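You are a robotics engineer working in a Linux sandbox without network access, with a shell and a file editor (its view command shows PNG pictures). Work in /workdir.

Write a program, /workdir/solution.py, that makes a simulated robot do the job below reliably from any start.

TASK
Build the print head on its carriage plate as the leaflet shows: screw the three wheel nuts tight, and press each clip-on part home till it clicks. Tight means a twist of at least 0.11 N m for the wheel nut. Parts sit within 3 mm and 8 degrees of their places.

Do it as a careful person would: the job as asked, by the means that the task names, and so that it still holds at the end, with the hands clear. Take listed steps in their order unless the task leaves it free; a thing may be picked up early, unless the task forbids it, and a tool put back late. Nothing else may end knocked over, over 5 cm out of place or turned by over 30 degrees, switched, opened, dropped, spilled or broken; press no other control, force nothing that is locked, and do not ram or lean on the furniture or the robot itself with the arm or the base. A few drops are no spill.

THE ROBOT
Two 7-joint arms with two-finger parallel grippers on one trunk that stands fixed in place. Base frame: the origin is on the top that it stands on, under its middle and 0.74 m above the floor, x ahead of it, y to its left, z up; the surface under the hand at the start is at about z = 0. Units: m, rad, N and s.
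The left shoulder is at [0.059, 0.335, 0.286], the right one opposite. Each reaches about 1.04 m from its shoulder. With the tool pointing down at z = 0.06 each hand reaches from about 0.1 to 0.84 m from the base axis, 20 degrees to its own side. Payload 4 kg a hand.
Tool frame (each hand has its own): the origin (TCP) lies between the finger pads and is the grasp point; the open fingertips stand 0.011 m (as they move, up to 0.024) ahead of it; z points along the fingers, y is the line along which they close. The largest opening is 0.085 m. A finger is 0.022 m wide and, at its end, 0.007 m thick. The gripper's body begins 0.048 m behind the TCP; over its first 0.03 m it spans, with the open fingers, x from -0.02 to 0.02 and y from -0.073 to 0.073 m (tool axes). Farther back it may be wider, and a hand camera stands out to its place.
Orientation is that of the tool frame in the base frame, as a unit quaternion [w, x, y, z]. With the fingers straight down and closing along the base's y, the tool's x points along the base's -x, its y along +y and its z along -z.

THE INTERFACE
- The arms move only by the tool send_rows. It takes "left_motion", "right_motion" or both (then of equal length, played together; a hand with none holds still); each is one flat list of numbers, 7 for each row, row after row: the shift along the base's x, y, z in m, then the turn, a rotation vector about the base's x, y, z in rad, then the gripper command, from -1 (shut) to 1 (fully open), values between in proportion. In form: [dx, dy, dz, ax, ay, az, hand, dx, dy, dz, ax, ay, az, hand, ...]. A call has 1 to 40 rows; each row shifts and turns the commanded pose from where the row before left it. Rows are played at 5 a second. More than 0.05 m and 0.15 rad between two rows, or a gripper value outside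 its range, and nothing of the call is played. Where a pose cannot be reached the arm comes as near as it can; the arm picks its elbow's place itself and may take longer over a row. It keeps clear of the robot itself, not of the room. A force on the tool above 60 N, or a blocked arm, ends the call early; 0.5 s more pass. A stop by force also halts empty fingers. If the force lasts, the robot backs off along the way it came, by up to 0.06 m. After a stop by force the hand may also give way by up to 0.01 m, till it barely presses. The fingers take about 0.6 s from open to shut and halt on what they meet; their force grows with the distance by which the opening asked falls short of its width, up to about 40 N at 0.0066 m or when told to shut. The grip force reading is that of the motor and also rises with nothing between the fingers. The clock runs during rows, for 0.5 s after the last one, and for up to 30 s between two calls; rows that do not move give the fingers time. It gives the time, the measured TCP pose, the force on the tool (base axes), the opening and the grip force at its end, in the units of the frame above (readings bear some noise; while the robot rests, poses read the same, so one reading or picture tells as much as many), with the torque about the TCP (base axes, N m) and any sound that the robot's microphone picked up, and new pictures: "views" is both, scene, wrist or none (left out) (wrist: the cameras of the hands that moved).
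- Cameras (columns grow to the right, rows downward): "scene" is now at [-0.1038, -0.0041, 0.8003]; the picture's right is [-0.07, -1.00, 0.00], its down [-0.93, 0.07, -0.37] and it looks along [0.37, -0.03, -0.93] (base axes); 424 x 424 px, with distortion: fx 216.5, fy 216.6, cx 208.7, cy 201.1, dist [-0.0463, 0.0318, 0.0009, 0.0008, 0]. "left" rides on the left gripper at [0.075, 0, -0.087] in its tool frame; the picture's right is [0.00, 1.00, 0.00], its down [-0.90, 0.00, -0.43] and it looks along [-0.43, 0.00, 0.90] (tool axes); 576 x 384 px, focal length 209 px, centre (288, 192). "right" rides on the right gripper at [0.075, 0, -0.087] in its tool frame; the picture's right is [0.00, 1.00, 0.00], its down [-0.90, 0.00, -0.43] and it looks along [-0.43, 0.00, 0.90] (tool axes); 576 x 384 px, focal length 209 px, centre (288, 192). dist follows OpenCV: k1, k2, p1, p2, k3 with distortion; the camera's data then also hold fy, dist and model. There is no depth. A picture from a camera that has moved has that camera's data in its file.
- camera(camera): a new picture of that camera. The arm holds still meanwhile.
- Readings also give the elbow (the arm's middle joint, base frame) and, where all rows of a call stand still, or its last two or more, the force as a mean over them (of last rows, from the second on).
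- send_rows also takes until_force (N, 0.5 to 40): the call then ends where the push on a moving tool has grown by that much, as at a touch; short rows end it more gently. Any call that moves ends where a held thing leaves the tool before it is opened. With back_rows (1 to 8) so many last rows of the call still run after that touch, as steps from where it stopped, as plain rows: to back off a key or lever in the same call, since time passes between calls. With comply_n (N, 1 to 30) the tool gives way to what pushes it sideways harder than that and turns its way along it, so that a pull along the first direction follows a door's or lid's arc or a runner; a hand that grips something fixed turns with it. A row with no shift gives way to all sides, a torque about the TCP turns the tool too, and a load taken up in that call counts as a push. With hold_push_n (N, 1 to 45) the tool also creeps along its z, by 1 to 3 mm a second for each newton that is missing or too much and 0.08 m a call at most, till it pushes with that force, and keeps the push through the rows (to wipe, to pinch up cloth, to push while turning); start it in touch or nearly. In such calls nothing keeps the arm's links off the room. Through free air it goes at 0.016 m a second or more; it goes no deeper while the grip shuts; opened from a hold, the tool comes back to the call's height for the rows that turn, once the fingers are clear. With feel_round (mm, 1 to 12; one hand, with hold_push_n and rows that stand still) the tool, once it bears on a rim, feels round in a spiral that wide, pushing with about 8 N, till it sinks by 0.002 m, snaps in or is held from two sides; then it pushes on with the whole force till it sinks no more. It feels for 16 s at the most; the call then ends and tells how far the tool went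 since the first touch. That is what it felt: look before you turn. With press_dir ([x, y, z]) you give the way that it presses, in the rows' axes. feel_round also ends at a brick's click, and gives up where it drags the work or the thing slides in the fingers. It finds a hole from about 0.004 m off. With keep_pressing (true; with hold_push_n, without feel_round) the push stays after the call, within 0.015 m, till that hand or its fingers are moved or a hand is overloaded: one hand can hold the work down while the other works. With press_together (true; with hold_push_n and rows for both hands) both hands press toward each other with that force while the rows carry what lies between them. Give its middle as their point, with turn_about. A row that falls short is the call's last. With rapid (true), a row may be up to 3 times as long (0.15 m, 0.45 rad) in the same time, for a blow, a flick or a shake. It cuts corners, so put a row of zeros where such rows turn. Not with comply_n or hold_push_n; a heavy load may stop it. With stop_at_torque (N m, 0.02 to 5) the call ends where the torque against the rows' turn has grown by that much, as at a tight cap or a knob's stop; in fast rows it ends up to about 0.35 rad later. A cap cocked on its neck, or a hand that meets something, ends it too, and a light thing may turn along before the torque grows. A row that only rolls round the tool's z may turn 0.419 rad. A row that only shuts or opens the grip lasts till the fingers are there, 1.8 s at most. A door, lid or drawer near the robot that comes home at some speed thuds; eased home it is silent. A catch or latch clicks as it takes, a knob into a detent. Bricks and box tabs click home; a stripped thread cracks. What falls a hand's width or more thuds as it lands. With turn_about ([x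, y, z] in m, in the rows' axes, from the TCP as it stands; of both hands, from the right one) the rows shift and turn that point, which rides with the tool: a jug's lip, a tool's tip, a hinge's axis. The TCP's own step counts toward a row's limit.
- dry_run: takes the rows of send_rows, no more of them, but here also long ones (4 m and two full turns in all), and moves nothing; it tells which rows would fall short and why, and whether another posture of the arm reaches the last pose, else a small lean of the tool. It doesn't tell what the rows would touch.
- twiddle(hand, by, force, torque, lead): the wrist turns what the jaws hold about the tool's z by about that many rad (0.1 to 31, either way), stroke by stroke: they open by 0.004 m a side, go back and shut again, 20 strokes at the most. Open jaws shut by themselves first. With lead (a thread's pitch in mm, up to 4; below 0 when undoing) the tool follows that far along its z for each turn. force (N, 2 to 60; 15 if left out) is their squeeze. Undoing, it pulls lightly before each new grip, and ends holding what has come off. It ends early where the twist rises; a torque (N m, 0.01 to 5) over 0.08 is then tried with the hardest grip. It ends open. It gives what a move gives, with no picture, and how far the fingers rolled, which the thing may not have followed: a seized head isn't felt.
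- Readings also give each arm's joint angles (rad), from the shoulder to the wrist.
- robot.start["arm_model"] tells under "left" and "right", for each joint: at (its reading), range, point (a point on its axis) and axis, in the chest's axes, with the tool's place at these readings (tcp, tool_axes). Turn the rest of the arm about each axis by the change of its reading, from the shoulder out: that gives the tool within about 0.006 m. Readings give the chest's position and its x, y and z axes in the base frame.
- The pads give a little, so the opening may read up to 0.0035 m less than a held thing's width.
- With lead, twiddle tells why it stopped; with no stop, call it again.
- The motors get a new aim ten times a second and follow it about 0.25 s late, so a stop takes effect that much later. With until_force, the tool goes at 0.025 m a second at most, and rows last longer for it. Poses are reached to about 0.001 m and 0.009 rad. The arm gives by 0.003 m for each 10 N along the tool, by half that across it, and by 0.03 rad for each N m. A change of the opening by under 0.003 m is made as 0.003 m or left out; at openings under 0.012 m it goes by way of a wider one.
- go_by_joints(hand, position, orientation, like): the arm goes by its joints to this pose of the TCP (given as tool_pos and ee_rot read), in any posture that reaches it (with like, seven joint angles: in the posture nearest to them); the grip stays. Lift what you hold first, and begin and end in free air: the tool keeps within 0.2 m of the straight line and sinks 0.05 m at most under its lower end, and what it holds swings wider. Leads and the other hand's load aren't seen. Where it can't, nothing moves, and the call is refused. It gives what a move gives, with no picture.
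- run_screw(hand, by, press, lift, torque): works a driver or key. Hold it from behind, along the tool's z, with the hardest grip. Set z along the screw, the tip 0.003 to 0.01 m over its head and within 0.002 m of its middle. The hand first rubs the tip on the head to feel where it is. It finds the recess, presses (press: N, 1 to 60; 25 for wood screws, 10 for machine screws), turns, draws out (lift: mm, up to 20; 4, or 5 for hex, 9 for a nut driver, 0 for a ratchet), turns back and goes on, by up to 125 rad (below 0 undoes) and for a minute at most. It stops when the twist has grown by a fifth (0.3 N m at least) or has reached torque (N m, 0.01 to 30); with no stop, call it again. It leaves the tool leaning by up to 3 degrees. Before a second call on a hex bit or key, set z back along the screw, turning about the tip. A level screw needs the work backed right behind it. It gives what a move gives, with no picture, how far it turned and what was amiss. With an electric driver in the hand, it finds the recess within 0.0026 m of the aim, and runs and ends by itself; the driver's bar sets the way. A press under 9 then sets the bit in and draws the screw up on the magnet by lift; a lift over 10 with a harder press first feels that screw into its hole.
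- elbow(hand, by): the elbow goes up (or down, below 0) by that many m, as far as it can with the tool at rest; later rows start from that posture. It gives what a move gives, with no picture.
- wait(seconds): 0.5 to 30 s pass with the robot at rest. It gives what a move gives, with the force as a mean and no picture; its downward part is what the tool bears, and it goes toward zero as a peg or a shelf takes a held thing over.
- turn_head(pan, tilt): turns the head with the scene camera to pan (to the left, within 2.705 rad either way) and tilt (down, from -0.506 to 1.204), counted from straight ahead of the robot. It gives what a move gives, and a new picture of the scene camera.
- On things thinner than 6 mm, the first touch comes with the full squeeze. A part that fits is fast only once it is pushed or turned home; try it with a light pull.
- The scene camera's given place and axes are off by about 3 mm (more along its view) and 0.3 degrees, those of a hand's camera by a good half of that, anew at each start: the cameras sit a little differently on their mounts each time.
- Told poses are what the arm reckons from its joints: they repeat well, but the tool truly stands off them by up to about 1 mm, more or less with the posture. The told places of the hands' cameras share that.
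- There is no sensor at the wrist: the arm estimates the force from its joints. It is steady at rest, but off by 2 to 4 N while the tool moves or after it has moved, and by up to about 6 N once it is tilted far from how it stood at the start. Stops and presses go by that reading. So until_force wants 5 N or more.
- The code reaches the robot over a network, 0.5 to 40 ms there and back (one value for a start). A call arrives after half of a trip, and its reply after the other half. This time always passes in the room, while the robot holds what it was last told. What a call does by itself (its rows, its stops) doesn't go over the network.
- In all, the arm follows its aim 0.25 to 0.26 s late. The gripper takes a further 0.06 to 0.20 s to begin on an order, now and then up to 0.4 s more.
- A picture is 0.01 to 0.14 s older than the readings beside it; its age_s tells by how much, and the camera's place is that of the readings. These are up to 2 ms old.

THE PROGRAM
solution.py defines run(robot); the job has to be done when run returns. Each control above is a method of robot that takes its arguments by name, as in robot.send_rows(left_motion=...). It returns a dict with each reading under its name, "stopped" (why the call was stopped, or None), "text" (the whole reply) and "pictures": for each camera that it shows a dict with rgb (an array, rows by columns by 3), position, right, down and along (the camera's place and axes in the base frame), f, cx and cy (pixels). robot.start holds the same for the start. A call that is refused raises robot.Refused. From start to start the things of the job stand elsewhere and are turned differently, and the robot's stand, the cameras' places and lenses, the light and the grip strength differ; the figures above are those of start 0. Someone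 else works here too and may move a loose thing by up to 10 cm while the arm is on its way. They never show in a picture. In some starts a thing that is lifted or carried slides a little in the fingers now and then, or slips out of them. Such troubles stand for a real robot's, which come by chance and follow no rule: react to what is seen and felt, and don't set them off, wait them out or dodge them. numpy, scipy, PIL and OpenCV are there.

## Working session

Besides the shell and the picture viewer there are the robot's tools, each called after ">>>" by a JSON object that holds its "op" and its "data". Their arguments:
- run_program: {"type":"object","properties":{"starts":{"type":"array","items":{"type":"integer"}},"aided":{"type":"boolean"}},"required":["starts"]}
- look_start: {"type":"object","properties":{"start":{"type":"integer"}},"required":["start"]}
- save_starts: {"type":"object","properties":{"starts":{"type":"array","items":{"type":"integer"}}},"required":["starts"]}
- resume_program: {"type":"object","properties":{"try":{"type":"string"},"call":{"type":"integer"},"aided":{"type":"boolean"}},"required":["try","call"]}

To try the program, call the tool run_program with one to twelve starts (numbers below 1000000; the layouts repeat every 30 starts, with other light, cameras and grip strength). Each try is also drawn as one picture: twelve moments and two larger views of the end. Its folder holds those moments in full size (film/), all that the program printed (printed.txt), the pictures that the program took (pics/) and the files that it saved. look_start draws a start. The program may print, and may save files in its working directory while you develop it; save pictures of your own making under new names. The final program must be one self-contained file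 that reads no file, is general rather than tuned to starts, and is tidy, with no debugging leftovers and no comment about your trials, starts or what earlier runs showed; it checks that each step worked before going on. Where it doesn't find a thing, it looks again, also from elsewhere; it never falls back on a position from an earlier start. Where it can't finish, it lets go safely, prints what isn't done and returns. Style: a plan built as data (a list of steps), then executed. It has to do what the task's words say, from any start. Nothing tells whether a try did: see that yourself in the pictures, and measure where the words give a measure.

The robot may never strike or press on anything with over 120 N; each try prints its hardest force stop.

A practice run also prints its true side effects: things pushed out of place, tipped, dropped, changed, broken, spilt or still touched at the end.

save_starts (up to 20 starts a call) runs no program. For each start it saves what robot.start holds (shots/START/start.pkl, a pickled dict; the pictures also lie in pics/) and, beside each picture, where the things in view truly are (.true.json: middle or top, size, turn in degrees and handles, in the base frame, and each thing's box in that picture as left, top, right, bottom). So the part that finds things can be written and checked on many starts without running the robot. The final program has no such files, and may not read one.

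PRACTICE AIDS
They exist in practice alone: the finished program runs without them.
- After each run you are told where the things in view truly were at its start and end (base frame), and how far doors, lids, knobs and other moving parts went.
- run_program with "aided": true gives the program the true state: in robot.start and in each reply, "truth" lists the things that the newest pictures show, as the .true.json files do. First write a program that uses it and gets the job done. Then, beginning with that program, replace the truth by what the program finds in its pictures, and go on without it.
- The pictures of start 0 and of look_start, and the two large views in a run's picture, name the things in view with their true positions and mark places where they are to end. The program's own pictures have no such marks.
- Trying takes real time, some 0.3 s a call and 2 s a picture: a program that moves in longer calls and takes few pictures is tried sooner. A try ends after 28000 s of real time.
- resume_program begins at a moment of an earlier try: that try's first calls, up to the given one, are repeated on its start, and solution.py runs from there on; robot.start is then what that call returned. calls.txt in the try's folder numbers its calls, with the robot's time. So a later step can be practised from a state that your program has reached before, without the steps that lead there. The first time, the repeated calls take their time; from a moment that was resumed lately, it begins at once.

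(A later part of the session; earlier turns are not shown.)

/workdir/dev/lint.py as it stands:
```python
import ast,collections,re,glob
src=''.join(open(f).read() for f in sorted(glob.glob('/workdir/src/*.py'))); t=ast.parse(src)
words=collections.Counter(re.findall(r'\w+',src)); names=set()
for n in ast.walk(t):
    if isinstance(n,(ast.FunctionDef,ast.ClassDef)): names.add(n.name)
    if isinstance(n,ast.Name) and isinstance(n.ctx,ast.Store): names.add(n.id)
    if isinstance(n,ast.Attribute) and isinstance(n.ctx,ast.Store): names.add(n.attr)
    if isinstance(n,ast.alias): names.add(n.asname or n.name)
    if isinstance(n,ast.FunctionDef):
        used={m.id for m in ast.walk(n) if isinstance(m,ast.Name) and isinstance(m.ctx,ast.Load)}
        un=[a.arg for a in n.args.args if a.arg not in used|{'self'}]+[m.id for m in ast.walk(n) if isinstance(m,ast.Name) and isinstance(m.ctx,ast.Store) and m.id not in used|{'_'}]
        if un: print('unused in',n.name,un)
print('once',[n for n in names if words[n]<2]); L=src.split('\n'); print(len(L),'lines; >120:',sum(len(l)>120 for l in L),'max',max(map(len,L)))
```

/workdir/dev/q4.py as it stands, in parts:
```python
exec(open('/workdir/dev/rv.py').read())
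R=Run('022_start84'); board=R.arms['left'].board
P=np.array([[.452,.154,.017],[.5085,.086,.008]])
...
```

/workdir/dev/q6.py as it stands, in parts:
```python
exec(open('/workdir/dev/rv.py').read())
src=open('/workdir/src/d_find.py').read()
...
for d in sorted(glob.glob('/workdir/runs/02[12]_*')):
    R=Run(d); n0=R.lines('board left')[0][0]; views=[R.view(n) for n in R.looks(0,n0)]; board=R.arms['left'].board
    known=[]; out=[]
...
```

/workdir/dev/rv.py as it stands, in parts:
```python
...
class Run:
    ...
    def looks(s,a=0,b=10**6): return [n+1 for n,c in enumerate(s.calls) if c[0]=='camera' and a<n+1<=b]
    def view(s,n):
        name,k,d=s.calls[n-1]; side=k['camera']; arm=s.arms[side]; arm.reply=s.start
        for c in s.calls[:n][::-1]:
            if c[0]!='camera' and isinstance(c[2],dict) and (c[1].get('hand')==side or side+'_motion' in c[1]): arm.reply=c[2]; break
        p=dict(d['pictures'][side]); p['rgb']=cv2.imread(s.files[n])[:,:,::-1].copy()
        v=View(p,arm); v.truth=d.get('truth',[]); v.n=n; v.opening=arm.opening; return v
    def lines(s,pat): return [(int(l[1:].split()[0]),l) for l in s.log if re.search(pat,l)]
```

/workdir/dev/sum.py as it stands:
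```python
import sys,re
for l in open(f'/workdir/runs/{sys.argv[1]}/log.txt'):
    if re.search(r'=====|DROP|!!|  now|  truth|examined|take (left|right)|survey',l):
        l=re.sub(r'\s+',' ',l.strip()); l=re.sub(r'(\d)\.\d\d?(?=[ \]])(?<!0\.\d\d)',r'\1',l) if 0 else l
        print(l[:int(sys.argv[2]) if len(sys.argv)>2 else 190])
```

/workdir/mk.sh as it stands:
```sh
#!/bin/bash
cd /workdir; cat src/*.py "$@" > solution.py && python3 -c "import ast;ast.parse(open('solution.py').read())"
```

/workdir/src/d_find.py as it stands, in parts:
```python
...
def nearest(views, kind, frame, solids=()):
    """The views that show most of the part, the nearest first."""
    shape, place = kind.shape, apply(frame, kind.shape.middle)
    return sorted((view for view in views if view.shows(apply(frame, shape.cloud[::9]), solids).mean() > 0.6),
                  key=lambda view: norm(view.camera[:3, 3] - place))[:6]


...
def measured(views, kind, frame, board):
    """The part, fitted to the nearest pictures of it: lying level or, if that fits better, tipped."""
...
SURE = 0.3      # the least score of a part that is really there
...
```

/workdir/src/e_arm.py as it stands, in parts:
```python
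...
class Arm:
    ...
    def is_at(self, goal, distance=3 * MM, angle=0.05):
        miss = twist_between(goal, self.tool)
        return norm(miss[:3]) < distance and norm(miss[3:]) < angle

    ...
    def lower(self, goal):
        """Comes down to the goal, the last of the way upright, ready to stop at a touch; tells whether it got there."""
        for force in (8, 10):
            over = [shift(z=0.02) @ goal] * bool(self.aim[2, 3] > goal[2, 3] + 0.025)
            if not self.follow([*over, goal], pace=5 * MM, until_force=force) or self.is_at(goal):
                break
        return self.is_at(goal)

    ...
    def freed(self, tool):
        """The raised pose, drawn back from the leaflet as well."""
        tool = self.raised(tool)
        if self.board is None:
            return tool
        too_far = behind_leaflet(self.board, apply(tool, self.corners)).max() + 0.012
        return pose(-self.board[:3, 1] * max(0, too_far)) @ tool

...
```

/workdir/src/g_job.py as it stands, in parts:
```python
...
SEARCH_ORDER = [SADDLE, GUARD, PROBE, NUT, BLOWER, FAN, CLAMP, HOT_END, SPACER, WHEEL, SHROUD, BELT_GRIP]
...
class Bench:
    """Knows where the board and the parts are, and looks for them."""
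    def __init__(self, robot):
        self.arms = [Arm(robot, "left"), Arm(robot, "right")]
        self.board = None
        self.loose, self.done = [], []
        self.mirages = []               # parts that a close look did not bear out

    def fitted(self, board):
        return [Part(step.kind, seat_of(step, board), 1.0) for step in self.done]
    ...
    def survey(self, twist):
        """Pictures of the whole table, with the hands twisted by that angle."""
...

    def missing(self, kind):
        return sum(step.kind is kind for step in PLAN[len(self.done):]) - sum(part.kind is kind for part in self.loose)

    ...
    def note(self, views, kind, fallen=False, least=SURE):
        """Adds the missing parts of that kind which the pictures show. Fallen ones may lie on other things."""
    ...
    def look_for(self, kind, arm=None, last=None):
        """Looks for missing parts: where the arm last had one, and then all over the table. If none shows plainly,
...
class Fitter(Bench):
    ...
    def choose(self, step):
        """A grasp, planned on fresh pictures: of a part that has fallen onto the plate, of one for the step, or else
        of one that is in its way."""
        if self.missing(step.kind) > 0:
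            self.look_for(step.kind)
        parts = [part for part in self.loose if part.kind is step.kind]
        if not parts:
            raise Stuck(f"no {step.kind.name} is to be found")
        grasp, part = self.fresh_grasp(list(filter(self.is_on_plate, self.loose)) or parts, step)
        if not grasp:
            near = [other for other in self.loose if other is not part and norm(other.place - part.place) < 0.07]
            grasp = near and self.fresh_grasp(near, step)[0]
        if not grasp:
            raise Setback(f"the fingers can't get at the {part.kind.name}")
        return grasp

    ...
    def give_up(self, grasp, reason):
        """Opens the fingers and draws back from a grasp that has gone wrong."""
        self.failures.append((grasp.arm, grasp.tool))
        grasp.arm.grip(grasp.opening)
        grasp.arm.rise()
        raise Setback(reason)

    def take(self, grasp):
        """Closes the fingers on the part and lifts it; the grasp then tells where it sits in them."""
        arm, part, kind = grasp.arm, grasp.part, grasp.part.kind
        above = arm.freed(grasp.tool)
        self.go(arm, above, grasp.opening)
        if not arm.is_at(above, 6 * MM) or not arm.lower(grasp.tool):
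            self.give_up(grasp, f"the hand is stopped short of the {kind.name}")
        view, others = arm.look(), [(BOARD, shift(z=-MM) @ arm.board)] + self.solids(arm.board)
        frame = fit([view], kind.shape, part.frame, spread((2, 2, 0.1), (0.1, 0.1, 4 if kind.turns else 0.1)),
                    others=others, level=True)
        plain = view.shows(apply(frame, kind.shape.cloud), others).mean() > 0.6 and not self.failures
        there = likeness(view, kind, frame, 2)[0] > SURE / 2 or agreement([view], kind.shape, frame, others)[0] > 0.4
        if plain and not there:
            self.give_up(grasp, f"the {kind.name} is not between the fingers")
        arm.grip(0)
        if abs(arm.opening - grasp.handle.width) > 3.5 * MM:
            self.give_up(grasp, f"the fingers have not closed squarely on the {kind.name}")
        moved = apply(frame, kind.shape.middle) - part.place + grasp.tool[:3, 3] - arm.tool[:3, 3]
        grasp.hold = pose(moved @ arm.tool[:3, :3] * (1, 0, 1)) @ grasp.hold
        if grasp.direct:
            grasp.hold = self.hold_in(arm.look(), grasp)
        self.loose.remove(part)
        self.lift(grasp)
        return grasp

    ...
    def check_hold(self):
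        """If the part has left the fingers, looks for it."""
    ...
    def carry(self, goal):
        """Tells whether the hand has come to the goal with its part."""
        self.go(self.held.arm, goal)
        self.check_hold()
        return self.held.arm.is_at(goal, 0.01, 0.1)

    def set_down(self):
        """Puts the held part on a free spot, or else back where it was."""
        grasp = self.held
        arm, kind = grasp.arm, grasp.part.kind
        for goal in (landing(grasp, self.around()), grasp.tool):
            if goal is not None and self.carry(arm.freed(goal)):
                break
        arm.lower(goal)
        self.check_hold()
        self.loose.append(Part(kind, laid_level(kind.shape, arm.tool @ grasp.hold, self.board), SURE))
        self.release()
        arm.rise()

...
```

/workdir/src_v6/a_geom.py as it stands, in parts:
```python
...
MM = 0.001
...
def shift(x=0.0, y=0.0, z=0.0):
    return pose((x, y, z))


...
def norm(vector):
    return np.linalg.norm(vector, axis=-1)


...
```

View /workdir/v.png

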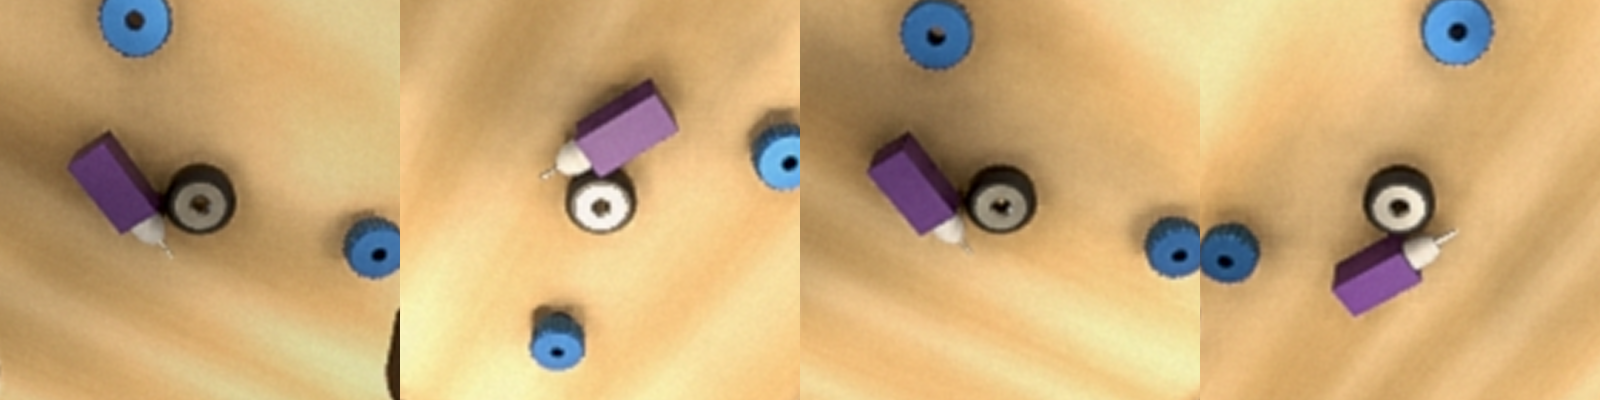

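```bash
cd /workdir; export OPENBLAS_NUM_THREADS=1; grep -h -A1 'set down' runs/01[45789]*/log.txt runs/02*/log.txt | grep -c 'lower'; grep -h -A2 'set down' runs/01[456789]*/log.txt runs/02*/log.txt | grep 'lower False' | cut -c1-120; cp -r src src_v7; python3 - <<'E'
def sub(p,old,new):
    s=open(p).read(); assert s.count(old)==1,(p,old,s.count(old)); open(p,'w').write(s.replace(old,new))
G='src/g_job.py'
sub(G,'''        self.mirages = []               # parts that a close look did not bear out
''','''        self.mirages = []               # parts that a close look did not bear out
        self.outdated = False           # whether a hand has met something where nothing was known to be
''')
sub(G,'''    def missing(self, kind):''','''    def take_stock(self):
        """Forgets the loose parts that new pictures don't show in their places, and looks for them."""
        views, self.outdated = self.survey(0), False
        self.loose = [part for part in self.loose if part.fallen or not nearest(views, part.kind, part.frame)
                      or measured(views, part.kind, part.frame, self.board).score > SURE / 2]
        for kind in SEARCH_ORDER:
            self.note(views, kind)

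    def missing(self, kind):''')
sub(G,'''        if self.missing(step.kind) > 0:
            self.look_for(step.kind)
''','''        if self.outdated:
            self.take_stock()
        if self.missing(step.kind) > 0:
            self.look_for(step.kind)
''')
sub(G,'''            self.give_up(grasp, f"the hand is stopped short of the {kind.name}")
''','''            self.outdated = True
            self.give_up(grasp, f"the hand is stopped short of the {kind.name}")
''')
sub(G,'''            if goal is not None and self.carry(arm.freed(goal)):
                break
        arm.lower(goal)
        self.check_hold()
''','''            if goal is not None and (self.carry(arm.freed(goal)) or goal is grasp.tool):
                arm.lower(goal)
                self.check_hold()
                if arm.is_at(goal, 8 * MM, 0.1):
                    break
                self.outdated = True
''')
E
sed -n '/def set_down/,/def line_up/p' src/g_job.py
cat > dev/q8.py <<'E'
exec(open('/workdir/dev/rv.py').read())
for d in ['025_start65','025_start19','022_start84','021_start80']:
    R=Run(d); n0=R.lines('board left')[0][0]; views=[R.view(n) for n in R.looks(0,n0)]
    b=Bench.__new__(Bench); b.arms=list(R.arms.values()); b.board=R.arms['left'].board; b.loose=[]; b.done=[]; b.mirages=[]
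    for kind in SEARCH_ORDER: b.note(views,kind)
    true={id(p):p.place for p in b.loose}; n=len(b.loose); rng=np.random.default_rng(1)
    b.loose=[replace(p,frame=shift(*rng.normal(0,1.2*MM,2))@p.frame) for p in b.loose]
    for k in (2,9,n-1): b.loose[k]=replace(b.loose[k],frame=shift(.03,.035)@b.loose[k].frame)
    old=list(b.loose); b.survey=lambda t:views[:10]; t=time.time(); b.take_stock()
    print(d,n,len(b.loose),'dropped',[p.kind.name for p in old if p not in b.loose],'moved',[old[k].kind.name for k in(2,9,n-1)],'worst',max(min(norm(p.place-q) for q in true.values()) for p in b.loose)/MM,round(time.time()-t))
E
python3 dev/q8.py
```

```text
205
[217 700s c32]   lower False [ 2.2  -0.08  2.39] turn [ 0.16 -0.08  0.17]
[313 1071s c45]   lower False [-0.28  0.16  4.38] turn [-0.26 -0.32  0.11]
[287 1057s c143]   lower False [ 0.48 -0.35  3.82] turn [-0.25 -0.16 -0.12]
[331 1120s c143]   lower False [0.1  0.59 3.75] turn [-0.04 -0.12 -0.06]
[1002 2391s c527]   lower False [-0.32 -0.57  4.76] turn [ 0.    0.11 -0.12]
[1198 2777s c556]   lower False [-0.92 -0.75  2.79] turn [-0.1   0.24 -0.02]
[424 1241s c62]   lower False [0.78 0.46 5.01] turn [ 0.1  -0.03  0.17]
[162 312s c53]   lower False [ 0.02 -0.45  8.03] turn [ 0.07 -0.14  0.  ]
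[137 261s c38]   lower False [ 0.6  -0.4  14.98] turn [-0.09  0.02 -0.22]
    def set_down(self):
        """Puts the held part on a free spot, or else back where it was."""
        grasp = self.held
        arm, kind = grasp.arm, grasp.part.kind
        for goal in (landing(grasp, self.around()), grasp.tool):
            if goal is not None and (self.carry(arm.freed(goal)) or goal is grasp.tool):
                arm.lower(goal)
                self.check_hold()
                if arm.is_at(goal, 8 * MM, 0.1):
                    break
                self.outdated = True
        self.loose.append(Part(kind, laid_level(kind.shape, arm.tool @ grasp.hold, self.board), SURE))
        self.release()
        arm.rise()

    def line_up(self, grasp, step):
025_start65 19 19 dropped ['probe', 'hot end', 'belt grip'] moved ['probe', 'hot end', 'belt grip'] worst 3.965228009124267 3
025_start19 19 19 dropped ['probe', 'hot end', 'belt grip'] moved ['probe', 'hot end', 'belt grip'] worst 3.965228009124289 3
022_start84 18 19 dropped ['probe', 'hot end', 'belt grip'] moved ['probe', 'hot end', 'belt grip'] worst 88.34481395829083 7
021_start80 19 19 dropped ['probe', 'hot end', 'belt grip'] moved ['probe', 'hot end', 'belt grip'] worst 3.965228009124267 4
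```

```bash
cd /workdir; ./mk.sh; python3 dev/lint.py | tail -2; ./mk.sh dev/log.py
```

```text
once ['__post_init__', 'run']
1917 lines; >120: 0 max 120
```

>>> {"op": "run_program", "data": {"starts": [65,114,121,119], "aided": true}}

```text
start 65: the program ran to its end; ended at 1296 s after 476 calls; force stops 0; side effects: none; picture: runs/026_start65/film.png
truly, at the start (base frame, m): carriage wheel middle [0.122, 0.051, 0.005], turned -117.0 degrees; wheel spacer middle [0.298, 0.13, 0.014], turned 92.0 degrees; carriage wheel middle [0.324, 0.066, 0.014], turned 120.0 degrees; carriage wheel middle [0.455, 0.179, 0.014], turned 150.0 degrees; hot end middle [0.266, -0.295, 0.02], turned -90.0 degrees; wheel nut middle [0.376, 0.044, 0.016], turned 38.0 degrees; wheel nut middle [0.402, 0.147, 0.016], turned 172.0 degrees; wheel nut middle [0.413, 0.212, 0.016], turned 108.0 degrees; hot end saddle middle [0.235, -0.221, 0.025], turned 177.0 degrees; hot end clamp middle [0.147, -0.364, 0.006], turned -137.0 degrees; fan shroud middle [0.368, -0.219, 0.028], turned 176.0 degrees; hot end fan middle [0.368, -0.305, 0.014], turned -100.0 degrees; fan guard middle [0.311, -0.416, 0.014], turned 150.0 degrees; bed probe middle [0.319, 0.187, 0.017], turned -20.0 degrees; part blower middle [0.436, -0.345, 0.016], turned -12.0 degrees; belt grip middle [0.423, -0.014, 0.017], turned 127.0 degrees
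truly, at the end (base frame, m): wheel spacer middle [0.377, -0.131, 0.018], turned 139.0 degrees; carriage wheel middle [0.337, -0.095, 0.028], turned -101.0 degrees; wheel spacer middle [0.377, -0.06, 0.018], turned 41.0 degrees; carriage wheel middle [0.377, -0.06, 0.028], turned 110.0 degrees; wheel spacer middle [0.337, -0.095, 0.018], turned -150.0 degrees; carriage wheel middle [0.377, -0.13, 0.028], turned 147.0 degrees; hot end middle [0.279, -0.095, 0.031], turned -90.0 degrees; wheel nut middle [0.337, -0.095, 0.041], turned 24.0 degrees; wheel nut middle [0.377, -0.06, 0.041], turned 147.0 degrees; wheel nut middle [0.377, -0.13, 0.041], turned 71.0 degrees; hot end saddle middle [0.281, -0.095, 0.029], turned -90.0 degrees; hot end clamp middle [0.302, -0.095, 0.046], turned 90.0 degrees; fan shroud middle [0.276, -0.095, 0.032], turned -90.0 degrees; hot end fan middle [0.276, -0.095, 0.052], turned -90.0 degrees; fan guard middle [0.276, -0.095, 0.056], turned 90.0 degrees; bed probe middle [0.27, -0.045, 0.021], turned -90.0 degrees
The print head is built.
sim 1296s real 1870s cpu 56s rss 440 calls 476 []

start 114: the program ran to its end; ended at 1777 s after 656 calls; force stops 0; side effects: none; picture: runs/026_start114/film.png
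truly, at the start (base frame, m): carriage wheel middle [0.318, 0.135, 0.014], turned -90.0 degrees; wheel spacer middle [0.258, 0.219, 0.014], turned -42.0 degrees; carriage wheel middle [0.308, 0.222, 0.014], turned 48.0 degrees; carriage wheel middle [0.354, 0.334, 0.014], turned 101.0 degrees; hot end middle [0.117, -0.197, 0.011], turned 83.0 degrees; wheel nut middle [0.378, 0.135, 0.016], turned -90.0 degrees; wheel nut middle [0.465, 0.288, 0.016], turned 97.0 degrees; wheel nut middle [0.356, 0.185, 0.016], turned -141.0 degrees; hot end saddle middle [0.13, -0.125, 0.016], turned -73.0 degrees; hot end clamp middle [0.193, -0.284, 0.006], turned -100.0 degrees; fan shroud middle [0.305, -0.145, 0.028], turned 43.0 degrees; hot end fan middle [0.384, -0.124, 0.014], turned 148.0 degrees; fan guard middle [0.321, -0.259, 0.014], turned 6.0 degrees; bed probe middle [0.411, 0.317, 0.017], turned 65.0 degrees; part blower middle [0.404, -0.275, 0.016], turned -90.0 degrees; belt grip middle [0.452, 0.155, 0.017], turned -68.0 degrees
truly, at the end (base frame, m): carriage wheel middle [0.376, -0.03, 0.028], turned 36.0 degrees; hot end saddle middle [0.28, 0.005, 0.029], turned -90.0 degrees; hot end clamp middle [0.301, 0.005, 0.046], turned -90.0 degrees; fan shroud middle [0.275, 0.005, 0.032], turned 90.0 degrees; hot end fan middle [0.275, 0.005, 0.052], turned 180.0 degrees; fan guard middle [0.42, -0.175, 0.027], turned -90.0 degrees; bed probe middle [0.411, 0.317, 0.017], turned 65.0 degrees; part blower middle [0.404, -0.275, 0.016], turned -90.0 degrees; yellow filament refill middle [0.653, -0.525, 0.075], turned -95.0 degrees; purple filament refill middle [0.653, -0.525, 0.025], turned -87.0 degrees; spiral vase middle [0.683, 0.47, 0.035], turned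 90.0 degrees; spiral vase middle [0.668, 0.565, 0.058], turned 90.0 degrees; print head project board middle [0.348, 0.005, 0.017], turned -90.0 degrees
Stopped: the guard has slipped out of the fingers.
Not done: clip the guard, clip the blower, clip the probe, clip the belt grip, clip the belt grip.
sim 1777s real 2380s cpu 116s rss 441 calls 656 ['the hot end is not between the fingers', 'the hot end is not where it was', 'no mount guard', 'the guard has slipped out of the fingers']

start 121: the program ran to its end; ended at 1418 s after 534 calls; force stops 0; side effects: none; picture: runs/026_start121/film.png
truly, at the start (base frame, m): carriage wheel middle [0.268, 0.185, 0.014], turned -90.0 degrees; wheel spacer middle [0.208, 0.24, 0.014], turned -90.0 degrees; carriage wheel middle [0.268, 0.24, 0.014], turned -90.0 degrees; wheel spacer middle [0.176, 0.298, 0.014], turned 26.0 degrees; carriage wheel middle [0.356, 0.377, 0.014], turned 35.0 degrees; hot end middle [0.216, -0.145, 0.02], turned -90.0 degrees; wheel nut middle [0.253, 0.306, 0.016], turned 166.0 degrees; wheel nut middle [0.316, 0.327, 0.016], turned -65.0 degrees; wheel nut middle [0.323, 0.162, 0.016], turned -87.0 degrees; hot end saddle middle [0.219, -0.08, 0.025], turned -90.0 degrees; hot end clamp middle [0.066, -0.224, 0.006], turned 140.0 degrees; fan shroud middle [0.298, -0.095, 0.028], turned -39.0 degrees; hot end fan middle [0.318, -0.155, 0.014], turned -100.0 degrees; fan guard middle [0.276, -0.247, 0.014], turned -103.0 degrees; bed probe middle [0.235, 0.383, 0.017], turned -15.0 degrees; part blower middle [0.348, -0.254, 0.016], turned 150.0 degrees
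truly, at the end (base frame, m): wheel spacer middle [0.326, 0.02, 0.018], turned -37.0 degrees; carriage wheel middle [0.326, 0.019, 0.028], turned -103.0 degrees; carriage wheel middle [0.286, 0.054, 0.028], turned -108.0 degrees; wheel spacer middle [0.286, 0.054, 0.018], turned 17.0 degrees; wheel nut middle [0.286, 0.055, 0.041], turned 123.0 degrees; wheel nut middle [0.326, 0.02, 0.041], turned -109.0 degrees; hot end saddle middle [0.23, 0.055, 0.029], turned -90.0 degrees; fan shroud middle [0.225, 0.055, 0.032], turned -90.0 degrees; fan guard middle [0.225, 0.055, 0.056], turned 0.0 degrees; bed probe middle [0.219, 0.105, 0.021], turned -90.0 degrees; part blower middle [0.22, 0.009, 0.02], turned -90.0 degrees; belt grip middle [0.284, -0.001, 0.021], turned -90.0 degrees; belt grip middle [0.284, 0.111, 0.021], turned -90.0 degrees; yellow filament refill middle [0.603, -0.475, 0.075], turned -95.0 degrees; purple filament refill middle [0.603, -0.475, 0.025], turned -87.0 degrees; spiral vase middle [0.633, 0.52, 0.035], turned 90.0 degrees
The print head is built.
sim 1418s real 1960s cpu 44s rss 444 calls 534 []

start 119: the program ran to its end; ended at 2458 s after 906 calls; force stops 0; side effects: none; picture: runs/026_start119/film.png
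truly, at the start (base frame, m): wheel spacer middle [0.271, -0.092, 0.014], turned 7.0 degrees; carriage wheel middle [0.318, 0.135, 0.014], turned -90.0 degrees; carriage wheel middle [0.076, 0.138, 0.005], turned -112.0 degrees; carriage wheel middle [0.378, 0.323, 0.014], turned 78.0 degrees; hot end middle [0.192, -0.204, 0.017], turned -147.0 degrees; wheel nut middle [0.29, 0.379, 0.007], turned 130.0 degrees; wheel nut middle [0.305, 0.299, 0.016], turned -88.0 degrees; wheel nut middle [0.297, 0.259, 0.016], turned -48.0 degrees; hot end saddle middle [0.269, -0.13, 0.025], turned -90.0 degrees; hot end clamp middle [0.133, -0.275, 0.006], turned 1.0 degrees; fan shroud middle [0.383, -0.116, 0.028], turned 139.0 degrees; hot end fan middle [0.326, -0.181, 0.014], turned 178.0 degrees; fan guard middle [0.31, -0.321, 0.014], turned 130.0 degrees; bed probe middle [0.438, 0.263, 0.017], turned 110.0 degrees; part blower middle [0.454, -0.303, 0.016], turned -158.0 degrees; belt grip middle [0.421, -0.008, 0.017], turned 120.0 degrees
truly, at the end (base frame, m): wheel spacer middle [0.337, 0.005, 0.018], turned 83.0 degrees; carriage wheel middle [0.337, 0.005, 0.028], turned -79.0 degrees; wheel spacer middle [0.377, -0.03, 0.018], turned 159.0 degrees; carriage wheel middle [0.377, -0.03, 0.028], turned 35.0 degrees; wheel nut middle [0.337, 0.005, 0.041], turned 69.0 degrees; wheel nut middle [0.377, -0.03, 0.041], turned -65.0 degrees; hot end saddle middle [0.281, 0.005, 0.029], turned -90.0 degrees; fan shroud middle [0.276, 0.005, 0.032], turned 90.0 degrees; fan guard middle [0.276, 0.005, 0.056], turned 180.0 degrees; bed probe middle [0.27, 0.055, 0.021], turned -90.0 degrees; part blower middle [0.27, -0.041, 0.02], turned -90.0 degrees; belt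 grip middle [0.335, 0.061, 0.021], turned 90.0 degrees; belt grip middle [0.335, -0.051, 0.021], turned -90.0 degrees; yellow filament refill middle [0.653, -0.525, 0.075], turned -95.0 degrees; purple filament refill middle [0.653, -0.525, 0.025], turned -87.0 degrees; spiral vase middle [0.683, 0.47, 0.035], turned 90.0 degrees
The print head is built.
sim 2458s real 3281s cpu 425s rss 886 calls 906 ['the fan has slipped out of the fingers', "the fingers can't get at the fan", 'the fan is not where it was', 'the fan is not where it was', "the fingers can't get at the fan"]
```

```bash
cd /workdir && ls && python3 dev/sum.py 026_start114 200 | head -150
```

```text
dev
geo.py
mk.sh
pics
row0a.png
row0b.png
row1a.png
row1b.png
row2a.png
row2b.png
runs
shots
solution.py
src
src_v1
src_v2
src_v3
src_v4
src_v5
src_v6
src_v7
start0
tab.py
v.png
v2.png
v3.png
v4.png
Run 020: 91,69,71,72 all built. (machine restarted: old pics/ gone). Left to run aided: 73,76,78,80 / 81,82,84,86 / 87
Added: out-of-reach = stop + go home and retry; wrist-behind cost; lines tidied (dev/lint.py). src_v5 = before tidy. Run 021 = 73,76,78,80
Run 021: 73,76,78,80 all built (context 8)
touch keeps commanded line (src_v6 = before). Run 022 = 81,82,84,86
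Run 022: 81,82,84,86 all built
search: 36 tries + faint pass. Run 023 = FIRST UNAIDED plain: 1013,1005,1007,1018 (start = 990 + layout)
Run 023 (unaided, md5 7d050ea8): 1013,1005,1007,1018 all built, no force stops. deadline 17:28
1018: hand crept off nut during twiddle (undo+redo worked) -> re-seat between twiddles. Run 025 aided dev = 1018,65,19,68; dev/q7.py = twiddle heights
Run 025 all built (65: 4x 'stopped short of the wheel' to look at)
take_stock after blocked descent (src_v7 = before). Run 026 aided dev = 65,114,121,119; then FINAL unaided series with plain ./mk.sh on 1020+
[2 14s c1] survey 0
[36 75s c23] ===== 0 spacer
[38 97s c23] examined spacer [174.2 -36.14 5. ] up [-0. 0. 1.] score 0.91 moved 1.1 | truth off [ 0.2 -0.14 -0. ] yaw 0 tilt 0
[38 97s c23] take left direct cost 0.6 lean 0 slide 0.0 depth 3.0 w 12 open 24
[51 114s c24] ===== 1 spacer
[54 123s c25] examined spacer [258.02 218.6 13.99] up [-0. -0. 1.] score 0.58 moved 0.7 | truth off [ 0.02 -0.4 -0.01] yaw 0 tilt 0
[54 123s c25] take right direct cost 2.5 lean 0 slide -0.0 depth 3.0 w 12 open 24
[67 140s c25] ===== 2 spacer
[70 147s c26] examined spacer [165.14 245.96 4.99] up [-0. 0. 1.] score 0.84 moved 1.6 | truth off [ 0.14 -0.04 -0.01] yaw 0 tilt 0
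[70 147s c27] take left DETOUR up->[ 0. -0. 1.] cost 6.6 lean 23 slide 4.0 depth 1.8 w 12 open 24
[81 166s c27] examined spacer [415.7 206.22 13.99] up [-0. -0. 1.] score 0.78 moved 1.7 | truth off [-0.3 0.22 -0.01] yaw 0 tilt 0
[81 166s c27] take left direct cost 0.3 lean 0 slide -0.0 depth 3.0 w 12 open 24
[94 182s c27] ===== 3 wheel
[96 184s c27] examined wheel [318.42 135.28 13.98] up [0. 0. 1.] score 0.79 moved 1.1 | truth off [ 0.42 0.28 -0.02] yaw 0 tilt 0
[96 184s c27] take left direct cost 0.4 lean -0 slide -0.0 depth 3.0 w 24 open 36
[109 199s c28] ===== 4 wheel
[111 202s c28] examined wheel [354.4 334.65 13.98] up [-0. 0. 1.] score 0.77 moved 1.4 | truth off [ 0.4 0.65 -0.02] yaw 0 tilt 0
[111 202s c28] take left direct cost 0.9 lean 0 slide 0.0 depth 3.0 w 24 open 36
[124 219s c28] ===== 5 wheel
[126 221s c29] examined wheel [308.57 222.23 13.97] up [ 0. -0. 1.] score 0.74 moved 0.7 | truth off [ 0.57 0.23 -0.03] yaw 0 tilt 0
[126 221s c29] take left direct cost 1.1 lean -0 slide -0.0 depth 3.0 w 24 open 36
[139 237s c29] ===== 6 nut
[141 240s c29] examined nut [356.66 185.11 15.99] up [-0. -0. 1.] score 0.80 moved 0.4 | truth off [ 0.66 0.11 -0.01] yaw 0 tilt 0
[141 240s c30] take left direct cost 0.2 lean 0 slide -0.0 depth 4.0 w 21 open 33
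[168 451s c30] ===== 7 nut
[170 453s c31] examined nut [378.71 135.14 15.99] up [-0. -0. 1.] score 0.76 moved 0.1 | truth off [ 0.71 0.14 -0.01] yaw 0 tilt 0
[170 453s c31] take left direct cost 0.3 lean 0 slide 0.0 depth 4.0 w 21 open 33
[197 664s c31] ===== 8 nut
[205 681s c34] examined nut [465.47 288.83 15.93] up [0. 0. 1.] score 0.62 moved 1.0 | truth off [ 0.47 0.83 -0.07] yaw 0 tilt 0
[205 681s c35] take left direct cost 4.2 lean -0 slide 7.5 depth 4.0 w 21 open 33
[232 898s c35] ===== 9 saddle
[234 901s c35] examined saddle [ 130.63 -124.8 15.77] up [ 0. -0. 1.] score 0.65 moved 0.6 | truth off [ 0.63 0.2 -0.23] yaw -0 tilt 0
[234 901s c35] take left direct cost 5.3 lean 0 slide 0.0 depth 3.0 w 27 open 39
[248 918s c36] ===== 10 hot end
[251 925s c36] examined hot end [ 116.5 -197.49 9.23] up [0.01 0.03 1. ] score 0.59 moved 1.9 | truth off [-0.5 -0.49 -1.77] yaw 1 tilt 0
[251 925s c36] take right DETOUR up->[-0. -0. 1.] cost 6.5 lean 38 slide 0.0 depth 3.0 w 22 open 34
[256 932s c36] !! the hot end is not between the fingers
[265 950s c45] now ['hot end [ 163.7 -133.86 11.06] up [-0. -0. 1.] score 0.53 PROPPED']
[265 950s c45] !! the hot end is not where it was
[274 985s c61] examined hot end [ 164.77 -133.58 10.93] up [-0. 0. 1.] score 0.52 moved 1.1 | truth off [ 1.77 0.42 -0.07] yaw 0 tilt 0
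[274 985s c61] take left direct cost 4.5 lean 0 slide 0.0 depth 3.0 w 22 open 34
[289 1026s c61] ===== 11 clamp
[298 1050s c62] examined clamp [ 193.91 -284.59 5.45] up [-0. -1. 0.] score 0.84 moved 0.2 | truth off [ 0.91 -0.59 -0.55] yaw -0 tilt 0
[298 1050s c63] take right DETOUR up->[-0. 1. -0.] cost 19.3 lean 23 slide 7.5 depth 2.5 w 34 open 46
[316 1092s c64] examined clamp [ 419.83 -193.06 14.4 ] up [-0. -0. 1.] score 0.78 moved 1.0 | truth off [ 0.83 0.94 -0.6 ] yaw 0 tilt 0
[316 1092s c64] take right direct cost 1.3 lean -0 slide -0.0 depth 2.5 w 34 open 46
[337 1125s c65] ===== 12 shroud
[339 1128s c65] examined shroud [ 305.1 -145.75 27.66] up [-0. -0. 1.] score 0.65 moved 0.8 | truth off [ 0.1 -0.75 -0.34] yaw -0 tilt 0
[339 1128s c65] take right direct cost 0.4 lean -0 slide -0.0 depth 5.0 w 36 open 48
[353 1146s c65] ===== 13 fan
[355 1148s c65] examined fan [ 384.39 -124.37 13.97] up [0. 0. 1.] score 0.64 moved 0.7 | truth off [ 0.39 -0.37 -0.03] yaw 0 tilt 0
[355 1148s c65] take right direct cost 0.3 lean 0 slide 0.0 depth 2.5 w 30 open 42
[375 1172s c65] ===== 14 guard
[383 1189s c66] examined guard [ 321.04 -259.51 13.2 ] up [-0. -0. 1.] score 0.92 moved 0.7 | truth off [ 0.04 -0.51 -0.8 ] yaw 0 tilt 0
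[383 1189s c66] take right direct cost 1.7 lean 0 slide 0.0 depth 2.5 w 36 open 48
[428 1241s c66] !! no mount guard
[440 1265s c68] examined guard [ 400.81 -155.4 13.17] up [ 0. -0. 1.] score 0.91 moved 1.3 | truth off [-0.19 -0.4 -0.83] yaw 0 tilt 0
[440 1265s c68] take right direct cost 0.7 lean 0 slide -0.0 depth 2.5 w 36 open 48
[450 1281s c68] now ['guard [301.89 -82.91 8.67] up [0.14 0.08 0.99] score 0.60 PROPPED']
[450 1281s c68] !! the guard has slipped out of the fingers
[458 1320s c96] examined guard [303.64 -80.26 14.26] up [0.17 0.07 0.98] score 0.75 moved 6.4 | truth off [ 1.64 -0.26 -4.74] yaw 1 tilt 161
[458 1320s c98] take right DETOUR up->[-0. 0. 1.] cost 11.1 lean 0 slide 0.0 depth 1.3 w 36 open 48
[476 1367s c99] examined guard [ 398.9 -154.93 13.27] up [ 0. 0. -1.] score 0.85 moved 1.2 | truth off [-0.1 -0.93 -0.73] yaw 0 tilt 180
[476 1367s c99] take right DETOUR up->[ 0. -1. -0.] cost 25.9 lean 30 slide 7.5 depth 2.5 w 36 open 48
[493 1407s c101] examined guard [ 420.39 -173.07 26.62] up [0. 1. 0.] score 0.71 moved 0.3 | truth off [ 0.39 -1.07 -0.38] yaw 7 tilt 90
[493 1407s c101] take right DETOUR up->[ 0. -0. 1.] cost 16.6 lean 45 slide -4.0 depth 2.5 w 36 open 48
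[510 1444s c102] examined guard [ 401.01 -155. 13.36] up [-0. 0. -1.] score 0.80 moved 0.9 | truth off [ 0.01 0. -0.64] yaw 0 tilt 180
[510 1444s c102] take right DETOUR up->[-0. -1. -0.] cost 31.9 lean 30 slide 7.5 depth 2.5 w 36 open 48
[527 1482s c104] examined guard [ 420.47 -173.74 26.57] up [-1. 0. 0.] score 0.71 moved 0.5 | truth off [ 0.47 -0.74 -0.43] yaw -7 tilt 90
[527 1482s c104] take right DETOUR up->[-0. 0. 1.] cost 22.6 lean 45 slide -4.0 depth 2.5 w 36 open 48
[544 1519s c105] examined guard [ 399.57 -155.44 13.2 ] up [-0. 0. -1.] score 0.81 moved 1.2 | truth off [ 0.57 -0.44 -0.8 ] yaw -0 tilt 180
[544 1519s c105] take right DETOUR up->[-0. -1. -0.] cost 37.9 lean 30 slide 7.5 depth 2.5 w 36 open 48
[561 1557s c107] examined guard [ 420.73 -174.74 26.56] up [-1. 0. -0.] score 0.71 moved 0.6 | truth off [ 0.73 -0.74 -0.44] yaw 23 tilt 90
[561 1557s c107] take right DETOUR up->[-0. -0. 1.] cost 28.6 lean 45 slide -4.0 depth 2.5 w 36 open 48
[578 1594s c108] examined guard [ 400.99 -153.93 13.35] up [-0. 0. -1.] score 0.83 moved 1.2 | truth off [-0.01 0.07 -0.65] yaw 0 tilt 180
[578 1594s c108] take right DETOUR up->[-0. -1. -0.] cost 43.9 lean 30 slide 7.5 depth 2.5 w 36 open 48
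[595 1633s c110] examined guard [ 419.88 -174.47 26.64] up [ 0. 1. -0.] score 0.73 moved 0.5 | truth off [-0.12 -0.47 -0.36] yaw 7 tilt 90
[595 1633s c111] take right DETOUR up->[0. 0. 1.] cost 34.6 lean 45 slide -4.0 depth 2.5 w 36 open 48
[612 1670s c112] examined guard [ 400.85 -154.71 13.4 ] up [-0. 0. -1.] score 0.82 moved 1.1 | truth off [-0.15 -0.71 -0.6 ] yaw 1 tilt 180
[612 1670s c112] take right DETOUR up->[-0. -1. -0.] cost 49.9 lean 30 slide 7.5 depth 2.5 w 36 open 48
[629 1710s c114] examined guard [ 420.79 -175.05 26.65] up [-0. 1. -0.] score 0.70 moved 0.4 | truth off [-0.21 -1.05 -0.35] yaw 7 tilt 90
[629 1710s c114] take right DETOUR up->[-0. 0. 1.] cost 40.6 lean 45 slide -4.0 depth 2.5 w 36 open 48
[646 1748s c115] examined guard [ 399.25 -154.77 13.3 ] up [ 0. -0. -1.] score 0.81 moved 1.2 | truth off [ 0.25 -0.77 -0.7 ] yaw 0 tilt 180
[646 1748s c115] take right DETOUR up->[-0. -1. -0.] cost 55.9 lean 30 slide 7.5 depth 2.5 w 36 open 48
```

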